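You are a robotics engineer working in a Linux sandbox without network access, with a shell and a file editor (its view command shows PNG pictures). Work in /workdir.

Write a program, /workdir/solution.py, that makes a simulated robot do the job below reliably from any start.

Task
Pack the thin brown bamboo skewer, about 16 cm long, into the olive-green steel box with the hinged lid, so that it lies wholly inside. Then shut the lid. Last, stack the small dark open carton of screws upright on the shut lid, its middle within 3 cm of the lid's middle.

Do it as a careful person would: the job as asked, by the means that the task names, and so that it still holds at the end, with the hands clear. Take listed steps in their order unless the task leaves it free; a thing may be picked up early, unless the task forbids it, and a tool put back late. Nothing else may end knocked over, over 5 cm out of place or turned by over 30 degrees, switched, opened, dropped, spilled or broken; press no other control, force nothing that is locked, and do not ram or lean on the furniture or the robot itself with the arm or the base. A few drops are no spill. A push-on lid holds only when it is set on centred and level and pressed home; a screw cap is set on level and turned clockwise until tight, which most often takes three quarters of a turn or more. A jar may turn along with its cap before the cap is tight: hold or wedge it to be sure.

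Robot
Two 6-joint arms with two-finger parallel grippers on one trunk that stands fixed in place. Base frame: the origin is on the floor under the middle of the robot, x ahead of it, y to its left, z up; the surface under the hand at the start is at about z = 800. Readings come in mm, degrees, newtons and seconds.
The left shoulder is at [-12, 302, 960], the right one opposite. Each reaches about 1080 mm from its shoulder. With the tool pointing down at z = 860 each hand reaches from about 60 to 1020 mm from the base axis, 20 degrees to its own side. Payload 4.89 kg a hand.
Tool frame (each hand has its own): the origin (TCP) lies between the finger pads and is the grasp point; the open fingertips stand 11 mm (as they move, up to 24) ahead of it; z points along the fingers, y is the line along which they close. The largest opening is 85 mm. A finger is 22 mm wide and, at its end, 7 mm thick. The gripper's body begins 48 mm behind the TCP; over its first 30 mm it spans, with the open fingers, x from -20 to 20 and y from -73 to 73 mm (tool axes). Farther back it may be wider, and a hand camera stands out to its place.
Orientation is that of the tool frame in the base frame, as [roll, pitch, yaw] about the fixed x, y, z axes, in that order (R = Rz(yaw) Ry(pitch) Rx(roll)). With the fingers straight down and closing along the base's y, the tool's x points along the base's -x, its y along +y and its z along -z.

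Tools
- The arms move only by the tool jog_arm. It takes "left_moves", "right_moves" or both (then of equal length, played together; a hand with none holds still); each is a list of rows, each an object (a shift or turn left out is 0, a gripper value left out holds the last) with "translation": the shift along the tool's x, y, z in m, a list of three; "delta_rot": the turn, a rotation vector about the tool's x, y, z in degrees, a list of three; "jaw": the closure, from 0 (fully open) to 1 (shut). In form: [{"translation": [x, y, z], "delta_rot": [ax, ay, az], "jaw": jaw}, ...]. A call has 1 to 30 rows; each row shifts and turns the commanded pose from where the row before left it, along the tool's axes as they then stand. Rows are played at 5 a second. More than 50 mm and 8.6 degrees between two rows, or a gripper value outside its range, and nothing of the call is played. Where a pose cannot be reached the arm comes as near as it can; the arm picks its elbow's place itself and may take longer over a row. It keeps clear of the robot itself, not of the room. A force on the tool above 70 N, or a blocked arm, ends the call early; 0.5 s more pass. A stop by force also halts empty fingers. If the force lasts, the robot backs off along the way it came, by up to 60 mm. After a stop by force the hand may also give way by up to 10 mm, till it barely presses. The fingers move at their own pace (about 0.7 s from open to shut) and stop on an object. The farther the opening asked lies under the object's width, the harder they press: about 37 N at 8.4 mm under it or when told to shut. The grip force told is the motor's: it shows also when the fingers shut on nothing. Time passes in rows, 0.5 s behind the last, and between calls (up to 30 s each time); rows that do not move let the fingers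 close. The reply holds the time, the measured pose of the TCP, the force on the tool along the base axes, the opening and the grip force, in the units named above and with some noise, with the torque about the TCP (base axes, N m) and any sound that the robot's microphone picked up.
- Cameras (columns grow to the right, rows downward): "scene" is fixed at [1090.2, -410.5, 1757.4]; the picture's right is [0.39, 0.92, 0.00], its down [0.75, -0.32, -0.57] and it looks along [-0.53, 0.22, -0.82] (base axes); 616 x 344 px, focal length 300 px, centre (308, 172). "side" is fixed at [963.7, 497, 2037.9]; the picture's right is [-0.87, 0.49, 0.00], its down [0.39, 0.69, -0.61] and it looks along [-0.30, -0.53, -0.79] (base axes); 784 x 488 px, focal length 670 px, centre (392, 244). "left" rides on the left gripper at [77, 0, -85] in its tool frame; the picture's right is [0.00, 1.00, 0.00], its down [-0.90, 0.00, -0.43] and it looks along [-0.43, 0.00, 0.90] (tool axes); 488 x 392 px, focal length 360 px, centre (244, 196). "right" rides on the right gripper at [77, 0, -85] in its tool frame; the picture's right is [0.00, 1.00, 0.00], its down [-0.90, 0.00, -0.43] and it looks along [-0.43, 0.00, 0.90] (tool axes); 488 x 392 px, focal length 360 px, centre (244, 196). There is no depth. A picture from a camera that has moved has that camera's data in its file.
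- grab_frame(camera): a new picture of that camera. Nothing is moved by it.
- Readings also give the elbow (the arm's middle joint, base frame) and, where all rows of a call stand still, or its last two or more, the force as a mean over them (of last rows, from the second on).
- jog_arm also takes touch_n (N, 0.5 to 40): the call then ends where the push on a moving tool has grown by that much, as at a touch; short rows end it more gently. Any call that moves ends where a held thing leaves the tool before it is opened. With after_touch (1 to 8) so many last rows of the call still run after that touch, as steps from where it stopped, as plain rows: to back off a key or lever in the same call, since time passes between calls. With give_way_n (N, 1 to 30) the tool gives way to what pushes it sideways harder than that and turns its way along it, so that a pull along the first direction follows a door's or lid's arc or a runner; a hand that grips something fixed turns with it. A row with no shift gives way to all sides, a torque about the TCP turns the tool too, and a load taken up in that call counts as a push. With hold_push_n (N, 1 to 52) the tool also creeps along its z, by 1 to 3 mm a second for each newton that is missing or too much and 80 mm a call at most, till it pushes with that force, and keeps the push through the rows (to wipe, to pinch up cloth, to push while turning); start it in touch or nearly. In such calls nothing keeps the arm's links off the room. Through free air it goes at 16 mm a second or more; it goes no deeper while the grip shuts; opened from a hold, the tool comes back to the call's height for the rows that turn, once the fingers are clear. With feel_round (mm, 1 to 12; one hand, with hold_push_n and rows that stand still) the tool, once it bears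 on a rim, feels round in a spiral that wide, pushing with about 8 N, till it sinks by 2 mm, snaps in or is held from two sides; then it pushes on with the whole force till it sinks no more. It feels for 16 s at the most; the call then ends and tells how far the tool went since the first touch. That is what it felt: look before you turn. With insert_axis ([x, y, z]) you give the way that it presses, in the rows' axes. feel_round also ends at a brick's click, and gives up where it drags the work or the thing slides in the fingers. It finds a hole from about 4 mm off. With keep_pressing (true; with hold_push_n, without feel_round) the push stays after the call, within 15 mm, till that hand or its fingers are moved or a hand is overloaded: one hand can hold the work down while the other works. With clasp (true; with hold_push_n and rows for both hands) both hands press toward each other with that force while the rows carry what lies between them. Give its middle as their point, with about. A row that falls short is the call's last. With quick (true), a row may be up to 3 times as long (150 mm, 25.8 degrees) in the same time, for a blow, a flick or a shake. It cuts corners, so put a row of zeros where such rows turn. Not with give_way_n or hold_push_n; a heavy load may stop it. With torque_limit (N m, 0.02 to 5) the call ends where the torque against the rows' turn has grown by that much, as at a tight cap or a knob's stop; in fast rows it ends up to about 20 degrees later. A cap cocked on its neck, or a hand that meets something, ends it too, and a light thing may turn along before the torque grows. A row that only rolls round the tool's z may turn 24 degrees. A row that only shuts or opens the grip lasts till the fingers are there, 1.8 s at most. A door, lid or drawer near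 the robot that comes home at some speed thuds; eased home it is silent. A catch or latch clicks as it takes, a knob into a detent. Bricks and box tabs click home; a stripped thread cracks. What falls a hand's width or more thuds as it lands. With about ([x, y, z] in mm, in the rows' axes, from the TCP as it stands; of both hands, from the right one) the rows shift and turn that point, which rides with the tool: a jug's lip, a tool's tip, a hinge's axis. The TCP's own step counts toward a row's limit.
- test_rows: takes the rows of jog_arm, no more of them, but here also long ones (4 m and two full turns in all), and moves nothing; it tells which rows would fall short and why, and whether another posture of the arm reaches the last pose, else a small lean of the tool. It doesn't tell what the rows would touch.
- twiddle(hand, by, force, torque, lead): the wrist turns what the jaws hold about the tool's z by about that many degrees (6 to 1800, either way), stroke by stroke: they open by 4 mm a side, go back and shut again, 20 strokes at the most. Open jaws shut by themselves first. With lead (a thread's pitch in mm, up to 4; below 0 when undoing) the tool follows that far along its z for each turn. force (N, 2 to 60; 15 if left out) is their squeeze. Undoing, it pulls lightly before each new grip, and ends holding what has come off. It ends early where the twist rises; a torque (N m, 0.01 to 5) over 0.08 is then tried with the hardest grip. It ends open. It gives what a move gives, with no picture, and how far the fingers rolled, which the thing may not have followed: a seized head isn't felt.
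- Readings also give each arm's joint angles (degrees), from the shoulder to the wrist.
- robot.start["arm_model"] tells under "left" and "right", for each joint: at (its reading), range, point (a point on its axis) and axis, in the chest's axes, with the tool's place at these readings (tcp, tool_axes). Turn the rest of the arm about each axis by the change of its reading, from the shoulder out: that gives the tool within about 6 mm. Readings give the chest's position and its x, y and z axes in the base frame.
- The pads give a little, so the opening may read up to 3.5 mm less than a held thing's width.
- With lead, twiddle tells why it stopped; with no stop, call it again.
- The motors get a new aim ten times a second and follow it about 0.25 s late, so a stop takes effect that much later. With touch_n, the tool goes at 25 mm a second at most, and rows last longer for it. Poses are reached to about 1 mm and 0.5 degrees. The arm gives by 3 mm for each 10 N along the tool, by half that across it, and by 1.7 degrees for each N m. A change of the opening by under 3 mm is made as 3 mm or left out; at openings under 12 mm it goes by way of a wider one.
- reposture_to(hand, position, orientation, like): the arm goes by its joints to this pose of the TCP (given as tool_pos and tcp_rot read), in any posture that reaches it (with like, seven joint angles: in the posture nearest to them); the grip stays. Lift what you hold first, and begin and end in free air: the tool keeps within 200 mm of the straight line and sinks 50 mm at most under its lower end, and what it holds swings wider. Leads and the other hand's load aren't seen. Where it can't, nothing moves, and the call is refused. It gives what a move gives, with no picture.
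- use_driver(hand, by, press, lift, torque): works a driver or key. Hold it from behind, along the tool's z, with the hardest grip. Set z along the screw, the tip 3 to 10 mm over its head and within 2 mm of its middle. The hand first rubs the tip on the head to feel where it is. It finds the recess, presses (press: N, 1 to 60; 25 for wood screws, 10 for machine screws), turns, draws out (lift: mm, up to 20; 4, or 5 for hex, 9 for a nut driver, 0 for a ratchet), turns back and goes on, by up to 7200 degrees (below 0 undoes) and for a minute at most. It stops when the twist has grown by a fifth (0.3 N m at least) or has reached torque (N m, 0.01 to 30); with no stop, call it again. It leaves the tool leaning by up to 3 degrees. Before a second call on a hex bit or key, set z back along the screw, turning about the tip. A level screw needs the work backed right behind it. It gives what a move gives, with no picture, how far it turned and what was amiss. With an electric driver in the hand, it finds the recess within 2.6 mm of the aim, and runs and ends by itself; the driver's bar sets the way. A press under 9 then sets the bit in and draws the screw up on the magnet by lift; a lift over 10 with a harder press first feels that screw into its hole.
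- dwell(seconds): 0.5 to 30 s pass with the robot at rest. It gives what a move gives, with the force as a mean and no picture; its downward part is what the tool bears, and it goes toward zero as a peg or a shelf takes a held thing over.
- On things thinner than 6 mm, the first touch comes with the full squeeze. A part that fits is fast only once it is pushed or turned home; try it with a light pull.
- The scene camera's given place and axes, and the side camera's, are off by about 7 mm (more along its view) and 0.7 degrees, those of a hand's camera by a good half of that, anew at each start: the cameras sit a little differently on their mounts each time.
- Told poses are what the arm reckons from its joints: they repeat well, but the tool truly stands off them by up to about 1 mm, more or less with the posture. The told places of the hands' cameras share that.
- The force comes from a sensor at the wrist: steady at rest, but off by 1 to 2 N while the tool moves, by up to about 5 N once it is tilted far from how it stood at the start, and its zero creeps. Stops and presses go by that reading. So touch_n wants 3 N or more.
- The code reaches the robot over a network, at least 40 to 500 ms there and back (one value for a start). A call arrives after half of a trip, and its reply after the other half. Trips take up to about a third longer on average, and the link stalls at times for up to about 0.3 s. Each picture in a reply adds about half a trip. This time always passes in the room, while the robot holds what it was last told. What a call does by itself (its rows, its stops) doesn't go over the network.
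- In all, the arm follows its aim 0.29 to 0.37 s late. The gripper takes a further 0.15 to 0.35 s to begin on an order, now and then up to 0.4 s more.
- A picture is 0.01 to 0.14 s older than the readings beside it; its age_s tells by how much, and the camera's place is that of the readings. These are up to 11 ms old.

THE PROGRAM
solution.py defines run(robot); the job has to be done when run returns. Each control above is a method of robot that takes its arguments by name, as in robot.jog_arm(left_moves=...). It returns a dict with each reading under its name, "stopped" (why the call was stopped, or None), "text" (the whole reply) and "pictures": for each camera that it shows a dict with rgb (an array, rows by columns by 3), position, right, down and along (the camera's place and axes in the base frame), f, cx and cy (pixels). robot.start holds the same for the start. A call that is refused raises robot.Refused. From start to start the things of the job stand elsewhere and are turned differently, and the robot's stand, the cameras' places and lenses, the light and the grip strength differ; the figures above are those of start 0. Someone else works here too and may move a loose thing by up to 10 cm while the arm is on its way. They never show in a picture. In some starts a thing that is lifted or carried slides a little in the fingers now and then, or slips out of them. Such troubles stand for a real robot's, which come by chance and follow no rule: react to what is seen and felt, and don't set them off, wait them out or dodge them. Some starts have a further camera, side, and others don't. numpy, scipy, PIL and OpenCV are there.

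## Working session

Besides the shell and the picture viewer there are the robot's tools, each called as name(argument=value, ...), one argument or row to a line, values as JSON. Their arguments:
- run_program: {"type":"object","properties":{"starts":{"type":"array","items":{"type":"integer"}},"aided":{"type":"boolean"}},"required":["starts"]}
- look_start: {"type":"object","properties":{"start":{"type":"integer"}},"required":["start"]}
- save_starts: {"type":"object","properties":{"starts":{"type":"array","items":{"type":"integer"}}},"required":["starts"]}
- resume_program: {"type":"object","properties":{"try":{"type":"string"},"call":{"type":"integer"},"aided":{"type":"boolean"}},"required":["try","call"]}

Start 0 reads:
clock: 0.0
left_tool_pos: [382.4, 65.0, 1204.4]
left_tcp_rot: [180.0, 0.0, 180.0]
left_force: [0.0, 0.0, 0.0]
left_wrist_torque: [0.0, 0.0, 0.0]
left_grip_width: 85.2
left_grasp_force: 0.1
left_joint angles: [31.5, -3.6, 0.0, 84.4, 80.8, 90.0, 31.6]
left_elbow: [34.0, 428.1, 1384.1]
right_tool_pos: [467.5, -387.4, 1244.4]
right_tcp_rot: [-179.9, -0.1, 180.0]
right_force: [0.0, 0.0, 0.0]
right_wrist_torque: [0.0, 0.0, 0.0]
right_grip_width: 85.2
right_grasp_force: 0.0
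right_joint angles: [-14.4, -12.1, 0.0, 85.7, 73.5, 90.2, -14.4]
right_elbow: [-25.2, -391.0, 1376.1]
chest position: [-0.0, -0.1, 960.0]
chest axes: [[1.0, -0.0002, 0.0], [0.0002, 1.0, 0.0], [0.0, 0.0, 1.0]]
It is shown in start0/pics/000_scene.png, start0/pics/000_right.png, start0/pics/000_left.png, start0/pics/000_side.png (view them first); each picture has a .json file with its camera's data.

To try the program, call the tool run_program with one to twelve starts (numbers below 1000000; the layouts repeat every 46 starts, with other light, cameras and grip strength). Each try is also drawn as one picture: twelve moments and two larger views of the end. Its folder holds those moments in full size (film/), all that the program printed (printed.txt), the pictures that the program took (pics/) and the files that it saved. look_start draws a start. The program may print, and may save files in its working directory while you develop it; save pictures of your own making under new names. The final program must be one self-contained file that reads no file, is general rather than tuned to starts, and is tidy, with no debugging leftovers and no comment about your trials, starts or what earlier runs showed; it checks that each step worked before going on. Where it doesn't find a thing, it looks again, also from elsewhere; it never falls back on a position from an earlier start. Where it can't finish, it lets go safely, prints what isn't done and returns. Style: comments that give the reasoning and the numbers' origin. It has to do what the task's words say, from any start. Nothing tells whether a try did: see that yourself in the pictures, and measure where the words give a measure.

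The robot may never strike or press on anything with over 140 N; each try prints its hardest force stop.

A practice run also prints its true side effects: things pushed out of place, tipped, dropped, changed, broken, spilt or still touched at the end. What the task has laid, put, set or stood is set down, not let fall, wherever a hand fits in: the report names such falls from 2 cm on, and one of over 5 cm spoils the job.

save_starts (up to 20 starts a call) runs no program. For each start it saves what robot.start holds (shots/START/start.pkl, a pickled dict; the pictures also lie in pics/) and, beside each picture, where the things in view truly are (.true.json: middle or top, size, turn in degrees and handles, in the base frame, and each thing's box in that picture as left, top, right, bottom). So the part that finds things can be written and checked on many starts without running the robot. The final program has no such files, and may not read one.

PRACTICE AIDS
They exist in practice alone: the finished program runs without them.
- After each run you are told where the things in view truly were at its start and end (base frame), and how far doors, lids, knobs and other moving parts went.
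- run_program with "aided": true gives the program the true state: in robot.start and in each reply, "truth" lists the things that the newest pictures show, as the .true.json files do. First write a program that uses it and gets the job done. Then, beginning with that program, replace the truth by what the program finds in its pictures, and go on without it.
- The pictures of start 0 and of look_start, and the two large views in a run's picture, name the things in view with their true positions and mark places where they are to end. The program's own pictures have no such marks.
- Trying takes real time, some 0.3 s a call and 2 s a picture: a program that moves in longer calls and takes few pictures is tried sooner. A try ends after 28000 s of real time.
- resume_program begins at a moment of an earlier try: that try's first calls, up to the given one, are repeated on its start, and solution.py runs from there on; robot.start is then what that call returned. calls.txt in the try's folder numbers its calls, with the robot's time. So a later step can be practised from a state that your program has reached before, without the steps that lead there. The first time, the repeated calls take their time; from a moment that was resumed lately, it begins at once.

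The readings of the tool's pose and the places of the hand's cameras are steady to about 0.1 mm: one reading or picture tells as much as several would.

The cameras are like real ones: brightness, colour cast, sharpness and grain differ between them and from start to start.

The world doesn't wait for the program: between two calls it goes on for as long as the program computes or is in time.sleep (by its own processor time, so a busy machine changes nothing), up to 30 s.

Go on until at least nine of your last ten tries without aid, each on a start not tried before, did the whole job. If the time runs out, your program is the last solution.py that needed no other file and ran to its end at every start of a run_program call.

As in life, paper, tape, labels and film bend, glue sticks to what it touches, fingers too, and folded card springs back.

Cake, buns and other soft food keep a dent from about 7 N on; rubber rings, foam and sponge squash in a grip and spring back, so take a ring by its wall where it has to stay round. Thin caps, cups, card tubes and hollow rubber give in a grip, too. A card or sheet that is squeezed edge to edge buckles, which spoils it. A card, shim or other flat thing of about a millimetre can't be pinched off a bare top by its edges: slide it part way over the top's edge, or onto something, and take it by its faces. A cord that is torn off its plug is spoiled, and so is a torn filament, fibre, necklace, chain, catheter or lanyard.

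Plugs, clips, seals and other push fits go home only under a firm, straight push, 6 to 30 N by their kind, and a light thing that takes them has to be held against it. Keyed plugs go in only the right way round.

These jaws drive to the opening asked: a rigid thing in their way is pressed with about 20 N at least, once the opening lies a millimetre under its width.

```bash
cd /workdir; ls -laR . | head -50; cat start0/pics/*.json; nproc; python3 -V; pip list 2>/dev/null | head -50
```

```text
.:
total 16
drwxr-xr-x  4 agent agent 4096 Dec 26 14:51 .
drwxr-xr-x 22 root  root  4096 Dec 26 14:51 ..
drwxr-xr-x  2 agent agent 4096 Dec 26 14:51 pics
drwxr-xr-x  3 agent agent 4096 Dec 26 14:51 start0

./pics:
total 8
drwxr-xr-x 2 agent agent 4096 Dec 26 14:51 .
drwxr-xr-x 4 agent agent 4096 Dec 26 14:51 ..

./start0:
total 12
drwxr-xr-x 3 agent agent 4096 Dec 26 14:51 .
drwxr-xr-x 4 agent agent 4096 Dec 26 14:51 ..
drwxr-xr-x 2 agent agent 4096 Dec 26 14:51 pics

./start0/pics:
total 1384
drwxr-xr-x 2 agent agent   4096 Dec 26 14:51 .
drwxr-xr-x 3 agent agent   4096 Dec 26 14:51 ..
-rw-r--r-- 1 agent agent    192 Jan  1  1970 000_left.json
-rw-r--r-- 1 agent agent 239710 Jan  1  1970 000_left.png
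-rw-r--r-- 1 agent agent    195 Jan  1  1970 000_right.json
-rw-r--r-- 1 agent agent 222238 Jan  1  1970 000_right.png
-rw-r--r-- 1 agent agent    193 Jan  1  1970 000_scene.json
-rw-r--r-- 1 agent agent 285241 Jan  1  1970 000_scene.png
-rw-r--r-- 1 agent agent    193 Jan  1  1970 000_side.json
-rw-r--r-- 1 agent agent 635997 Jan  1  1970 000_side.png
{"position": [305.6, 64.8, 1289.8], "right": [-0.0013, 1.0, 0.0011], "down": [0.9028, 0.0007, 0.4299], "along": [0.4299, 0.0016, -0.9028], "f": 359.9, "cx": 244.0, "cy": 196.0, "age_s": 0.051}{"position": [390.5, -386.2, 1330.3], "right": [0.0003, 1.0, -0.0016], "down": [0.9036, 0.0004, 0.4284], "along": [0.4284, -0.0016, -0.9036], "f": 359.9, "cx": 244.0, "cy": 196.0, "age_s": 0.049}{"position": [1090.2, -410.5, 1757.4], "right": [0.39, 0.9208, 0.0], "down": [0.7544, -0.3195, -0.5735], "along": [-0.528, 0.2237, -0.8192], "f": 299.8, "cx": 308.0, "cy": 172.0, "age_s": 0.03}{"position": [963.7, 497.0, 2037.9], "right": [-0.8712, 0.491, 0.0], "down": [0.3889, 0.69, -0.6104], "along": [-0.2997, -0.5318, -0.7921], "f": 670.4, "cx": 392.0, "cy": 244.0, "age_s": 0.021}2
Python 3.13.15
```

View /workdir/start0/pics/000_scene.png

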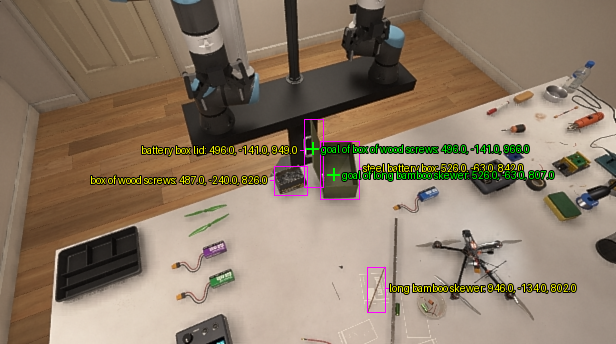

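View /workdir/start0/pics/000_side.png

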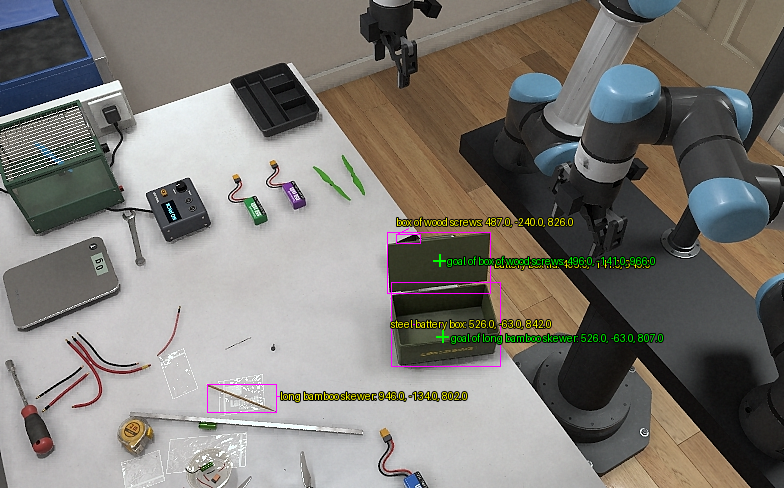

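View /workdir/start0/pics/000_left.png

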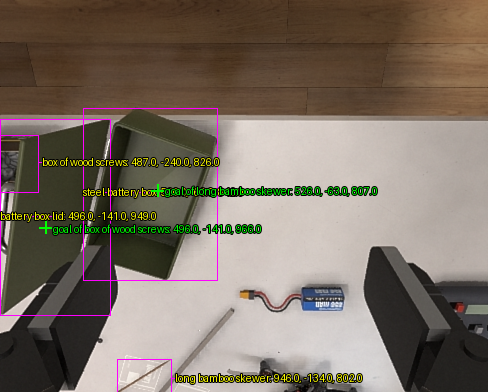

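View /workdir/start0/pics/000_right.png

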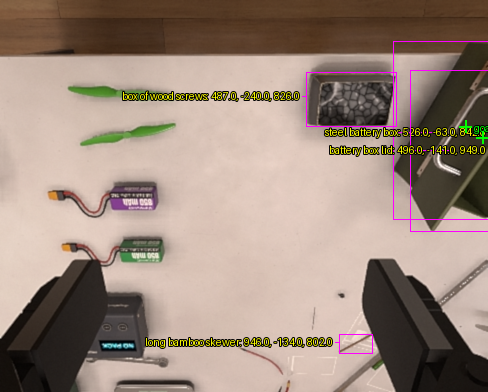

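save_starts(
  starts=[0,1,2,3,4,5,6,7,8,9,10,11,12,13,14,15,16,17,18,19],
)

```text
shots/0: start.pkl, pics/000_scene.true.json, pics/000_right.true.json, pics/000_left.true.json, pics/000_side.true.json
shots/1: start.pkl, pics/000_scene.true.json, pics/000_right.true.json, pics/000_left.true.json, pics/000_side.true.json
shots/2: start.pkl, pics/000_scene.true.json, pics/000_right.true.json, pics/000_left.true.json, pics/000_side.true.json
shots/3: start.pkl, pics/000_scene.true.json, pics/000_right.true.json, pics/000_left.true.json, pics/000_side.true.json
shots/4: start.pkl, pics/000_scene.true.json, pics/000_right.true.json, pics/000_left.true.json, pics/000_side.true.json
shots/5: start.pkl, pics/000_scene.true.json, pics/000_right.true.json, pics/000_left.true.json, pics/000_side.true.json
shots/6: start.pkl, pics/000_scene.true.json, pics/000_right.true.json, pics/000_left.true.json, pics/000_side.true.json
shots/7: start.pkl, pics/000_scene.true.json, pics/000_right.true.json, pics/000_left.true.json, pics/000_side.true.json
shots/8: start.pkl, pics/000_scene.true.json, pics/000_right.true.json, pics/000_left.true.json, pics/000_side.true.json
shots/9: start.pkl, pics/000_scene.true.json, pics/000_right.true.json, pics/000_left.true.json, pics/000_side.true.json
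shots/10: start.pkl, pics/000_scene.true.json, pics/000_right.true.json, pics/000_left.true.json, pics/000_side.true.json
shots/11: start.pkl, pics/000_scene.true.json, pics/000_right.true.json, pics/000_left.true.json, pics/000_side.true.json
shots/12: start.pkl, pics/000_scene.true.json, pics/000_right.true.json, pics/000_left.true.json, pics/000_side.true.json
shots/13: start.pkl, pics/000_scene.true.json, pics/000_right.true.json, pics/000_left.true.json, pics/000_side.true.json
shots/14: start.pkl, pics/000_scene.true.json, pics/000_right.true.json, pics/000_left.true.json, pics/000_side.true.json
shots/15: start.pkl, pics/000_scene.true.json, pics/000_right.true.json, pics/000_left.true.json, pics/000_side.true.json
shots/16: start.pkl, pics/000_scene.true.json, pics/000_right.true.json, pics/000_left.true.json, pics/000_side.true.json
shots/17: start.pkl, pics/000_scene.true.json, pics/000_right.true.json, pics/000_left.true.json, pics/000_side.true.json
shots/18: start.pkl, pics/000_scene.true.json, pics/000_right.true.json, pics/000_left.true.json, pics/000_side.true.json
shots/19: start.pkl, pics/000_scene.true.json, pics/000_right.true.json, pics/000_left.true.json, pics/000_side.true.json
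```

```bash
cd /workdir; ls -R shots/0 shots/1; cat shots/0/pics/000_scene.true.json; echo; cat shots/0/pics/000_left.true.json; python3 -c "
import pickle
d=pickle.load(open('shots/0/start.pkl','rb'))
for k,v in d.items():
    if k=='pictures':
        for c,p in v.items(): print(c,{a:(b if a!='rgb' else b.shape) for a,b in p.items()})
    else: print(k,':',v)
"; python3 -c "
import numpy,scipy,PIL,cv2;print(numpy.__version__,scipy.__version__,PIL.__version__,cv2.__version__)"; python3 -c "import torch"; python3 -c "import sklearn"; python3 -c "import matplotlib"; free -g; which gcc g++ cc
```

```text
shots/0:
pics
start.pkl

shots/0/pics:
000_left.json
000_left.png
000_left.true.json
000_right.json
000_right.png
000_right.true.json
000_scene.json
000_scene.png
000_scene.true.json
000_side.json
000_side.png
000_side.true.json

shots/1:
pics
start.pkl

shots/1/pics:
000_left.json
000_left.png
000_left.true.json
000_right.json
000_right.png
000_right.true.json
000_scene.json
000_scene.png
000_scene.true.json
000_side.json
000_side.png
000_side.true.json
{"time_s": 0.0, "things": [{"name": "long bamboo skewer", "centre": [946.0, -134.0, 802.0], "size": [154.0, 4.0, 4.0], "yaw": -51.0, "tilt": 0, "foot_top_z": [800.0, 804.0], "box": [367, 267, 385, 312]}, {"name": "steel battery box", "centre": [526.0, -63.0, 842.0], "size": [200.0, 120.0, 85.0], "yaw": 159.0, "tilt": 0, "foot_top_z": [800.0, 885.0], "box": [320, 141, 359, 199]}, {"name": "battery box lid", "centre": [496.0, -141.0, 949.0], "handles": [[483.0, -176.0, 977.0]], "moves": "turns", "axis": [0.93, -0.36, 0.0], "pivot": [503.0, -122.0, 886.0], "now": 105.0, "shut_open": [0.0, 105.0], "box": [304, 119, 323, 187]}, {"name": "box of wood screws", "centre": [487.0, -240.0, 826.0], "size": [112.0, 72.0, 52.0], "yaw":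 -90.0, "tilt": 0, "foot_top_z": [800.0, 852.0], "box": [274, 166, 307, 195]}]}
{"time_s": 0.0, "things": [{"name": "long bamboo skewer", "centre": [946.0, -134.0, 802.0], "size": [154.0, 4.0, 4.0], "yaw": -51.0, "tilt": 0, "foot_top_z": [800.0, 804.0], "box": [117, 359, 171, 392]}, {"name": "steel battery box", "centre": [526.0, -63.0, 842.0], "size": [200.0, 120.0, 85.0], "yaw": 159.0, "tilt": 0, "foot_top_z": [800.0, 885.0], "box": [83, 108, 217, 280]}, {"name": "battery box lid", "centre": [496.0, -141.0, 949.0], "handles": [[483.0, -176.0, 977.0]], "moves": "turns", "axis": [0.93, -0.36, 0.0], "pivot": [503.0, -122.0, 886.0], "now": 105.0, "shut_open": [0.0, 105.0], "box": [0, 119, 110, 315]}, {"name": "box of wood screws", "centre": [487.0, -240.0, 826.0], "size": [112.0, 72.0, 52.0], "yaw": -90.0, "tilt": 0, "foot_top_z": [800.0, 852.0], "box": [0, 135, 38, 192]}]}stopped : None
text : clock: 0.0
left_tool_pos: [382.4, 65.0, 1204.4]
left_tcp_rot: [180.0, 0.0, 180.0]
left_force: [0.0, 0.0, 0.0]
left_wrist_torque: [0.0, 0.0, 0.0]
left_grip_width: 85.2
left_grasp_force: 0.1
left_joint angles: [31.5, -3.6, 0.0, 84.4, 80.8, 90.0, 31.6]
left_elbow: [34.0, 428.1, 1384.1]
right_tool_pos: [467.5, -387.4, 1244.4]
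right_tcp_rot: [-179.9, -0.1, 180.0]
right_force: [0.0, 0.0, 0.0]
right_wrist_torque: [0.0, 0.0, 0.0]
right_grip_width: 85.2
right_grasp_force: 0.0
right_joint angles: [-14.4, -12.1, 0.0, 85.7, 73.5, 90.2, -14.4]
right_elbow: [-25.2, -391.0, 1376.1]
chest position: [-0.0, -0.1, 960.0]
chest axes: [[1.0, -0.0002, 0.0], [0.0002, 1.0, 0.0], [0.0, 0.0, 1.0]]
clock : 0.0
left_tool_pos : [382.4, 65.0, 1204.4]
left_tcp_rot : [180.0, 0.0, 180.0]
left_force : [0.0, 0.0, 0.0]
left_wrist_torque : [0.0, 0.0, 0.0]
left_grip_width : 85.2
left_grasp_force : 0.1
left_joint angles : [31.5, -3.6, 0.0, 84.4, 80.8, 90.0, 31.6]
left_elbow : [34.0, 428.1, 1384.1]
right_tool_pos : [467.5, -387.4, 1244.4]
right_tcp_rot : [-179.9, -0.1, 180.0]
right_force : [0.0, 0.0, 0.0]
right_wrist_torque : [0.0, 0.0, 0.0]
right_grip_width : 85.2
right_grasp_force : 0.0
right_joint angles : [-14.4, -12.1, 0.0, 85.7, 73.5, 90.2, -14.4]
right_elbow : [-25.2, -391.0, 1376.1]
chest position : [-0.0, -0.1, 960.0]
chest axes : [[1.0, -0.0002, 0.0], [0.0002, 1.0, 0.0], [0.0, 0.0, 1.0]]
scene {'position': array([1090.2, -410.5, 1757.4]), 'right': array([0.39  , 0.9208, 0.    ]), 'down': array([ 0.7544, -0.3195, -0.5735]), 'along': array([-0.528 ,  0.2237, -0.8192]), 'f': 299.8, 'cx': 308.0, 'cy': 172.0, 'age_s': 0.03, 'rgb': (344, 616, 3)}
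right {'position': array([ 390.5, -386.2, 1330.3]), 'right': array([ 3.0e-04,  1.0e+00, -1.6e-03]), 'down': array([9.036e-01, 4.000e-04, 4.284e-01]), 'along': array([ 0.4284, -0.0016, -0.9036]), 'f': 359.9, 'cx': 244.0, 'cy': 196.0, 'age_s': 0.049, 'rgb': (392, 488, 3)}
left {'position': array([ 305.6,   64.8, 1289.8]), 'right': array([-0.0013,  1.    ,  0.0011]), 'down': array([9.028e-01, 7.000e-04, 4.299e-01]), 'along': array([ 0.4299,  0.0016, -0.9028]), 'f': 359.9, 'cx': 244.0, 'cy': 196.0, 'age_s': 0.051, 'rgb': (392, 488, 3)}
side {'position': array([ 963.7,  497. , 2037.9]), 'right': array([-0.8712,  0.491 ,  0.    ]), 'down': array([ 0.3889,  0.69  , -0.6104]), 'along': array([-0.2997, -0.5318, -0.7921]), 'f': 670.4, 'cx': 392.0, 'cy': 244.0, 'age_s': 0.021, 'rgb': (488, 784, 3)}
arm_model : {'left': {'at': [31.53, -3.57, 0.0, 84.42, 80.84, 90.0, 31.59], 'range': [[-170.0, 170.0], [-95.0, 112.0], [0.0, 0.0], [2.0, 164.0], [-66.0, 273.0], [-170.0, 170.0], [-175.0, 175.0]], 'point': [[60.0, 420.0, 0.0], [-12.2, 302.4, 0.0], [-12.2, 302.4, 0.0], [33.8, 427.9, 424.2], [363.7, 225.5, 486.5], [297.3, 117.2, 486.5], [382.5, 64.9, 386.5]], 'axis': [[0.0, 0.0, -1.0], [0.5229, 0.8524, 0.0], [0.0, 0.0, 0.0], [0.5229, 0.8524, 0.0], [-0.5229, -0.8524, 0.0], [0.8524, -0.5229, -0.0002], [0.0001, -0.0001, 1.0]], 'slides': [False, False, False, False, False, False, False], 'tcp': [382.5, 65.0, 244.4], 'tool_axes': [[-1.0, -0.001, 0.0001], [-0.001, 1.0, 0.0001], [-0.0001, 0.0001, -1.0]]}, 'right': {'at': [-14.42, -12.09, 0.0, 85.66, 73.5, 90.17, -14.39], 'range': [[-170.0, 170.0], [-95.0, 112.0], [0.0, 0.0], [2.0, 164.0], [-66.0, 273.0], [-170.0, 170.0], [-175.0, 175.0]], 'point': [[60.0, -420.0, 0.0], [94.4, -286.4, 0.0], [94.4, -286.4, 0.0], [-24.5, -391.1, 415.6], [339.7, -484.7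, 526.4], [371.3, -361.7, 526.4], [468.0, -386.9, 426.3]], 'axis': [[0.0, 0.0, 1.0], [0.2491, 0.9685, 0.0], [0.0, 0.0, 0.0], [0.2491, 0.9685, 0.0], [-0.2491, -0.9685, 0.0], [-0.9685, 0.2491, 0.0012], [-0.0019, -0.0026, -1.0]], 'slides': [False, False, False, False, False, False, False], 'tcp': [467.7, -387.2, 284.3], 'tool_axes': [[-1.0, 0.0006, 0.0019], [0.0006, 1.0, -0.0026], [-0.0019, -0.0026, -1.0]]}}
2.3.5 1.16.1 12.3.0 4.12.0
               total        used        free      shared  buff/cache   available
Mem:               3           0           3           0           0           3
Swap:              0           0           0Traceback (most recent call last):
  File "<string>", line 1, in <module>
    import torch
ModuleNotFoundError: No module named 'torch'
Traceback (most recent call last):
  File "<string>", line 1, in <module>
    import sklearn
ModuleNotFoundError: No module named 'sklearn'
Traceback (most recent call last):
  File "<string>", line 1, in <module>
    import matplotlib
ModuleNotFoundError: No module named 'matplotlib'
which: no gcc in (/usr/local/sbin:/usr/local/bin:/usr/sbin:/usr/bin:/sbin:/bin)
which: no g++ in (/usr/local/sbin:/usr/local/bin:/usr/sbin:/usr/bin:/sbin:/bin)
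which: no cc in (/usr/local/sbin:/usr/local/bin:/usr/sbin:/usr/bin:/sbin:/bin)
```

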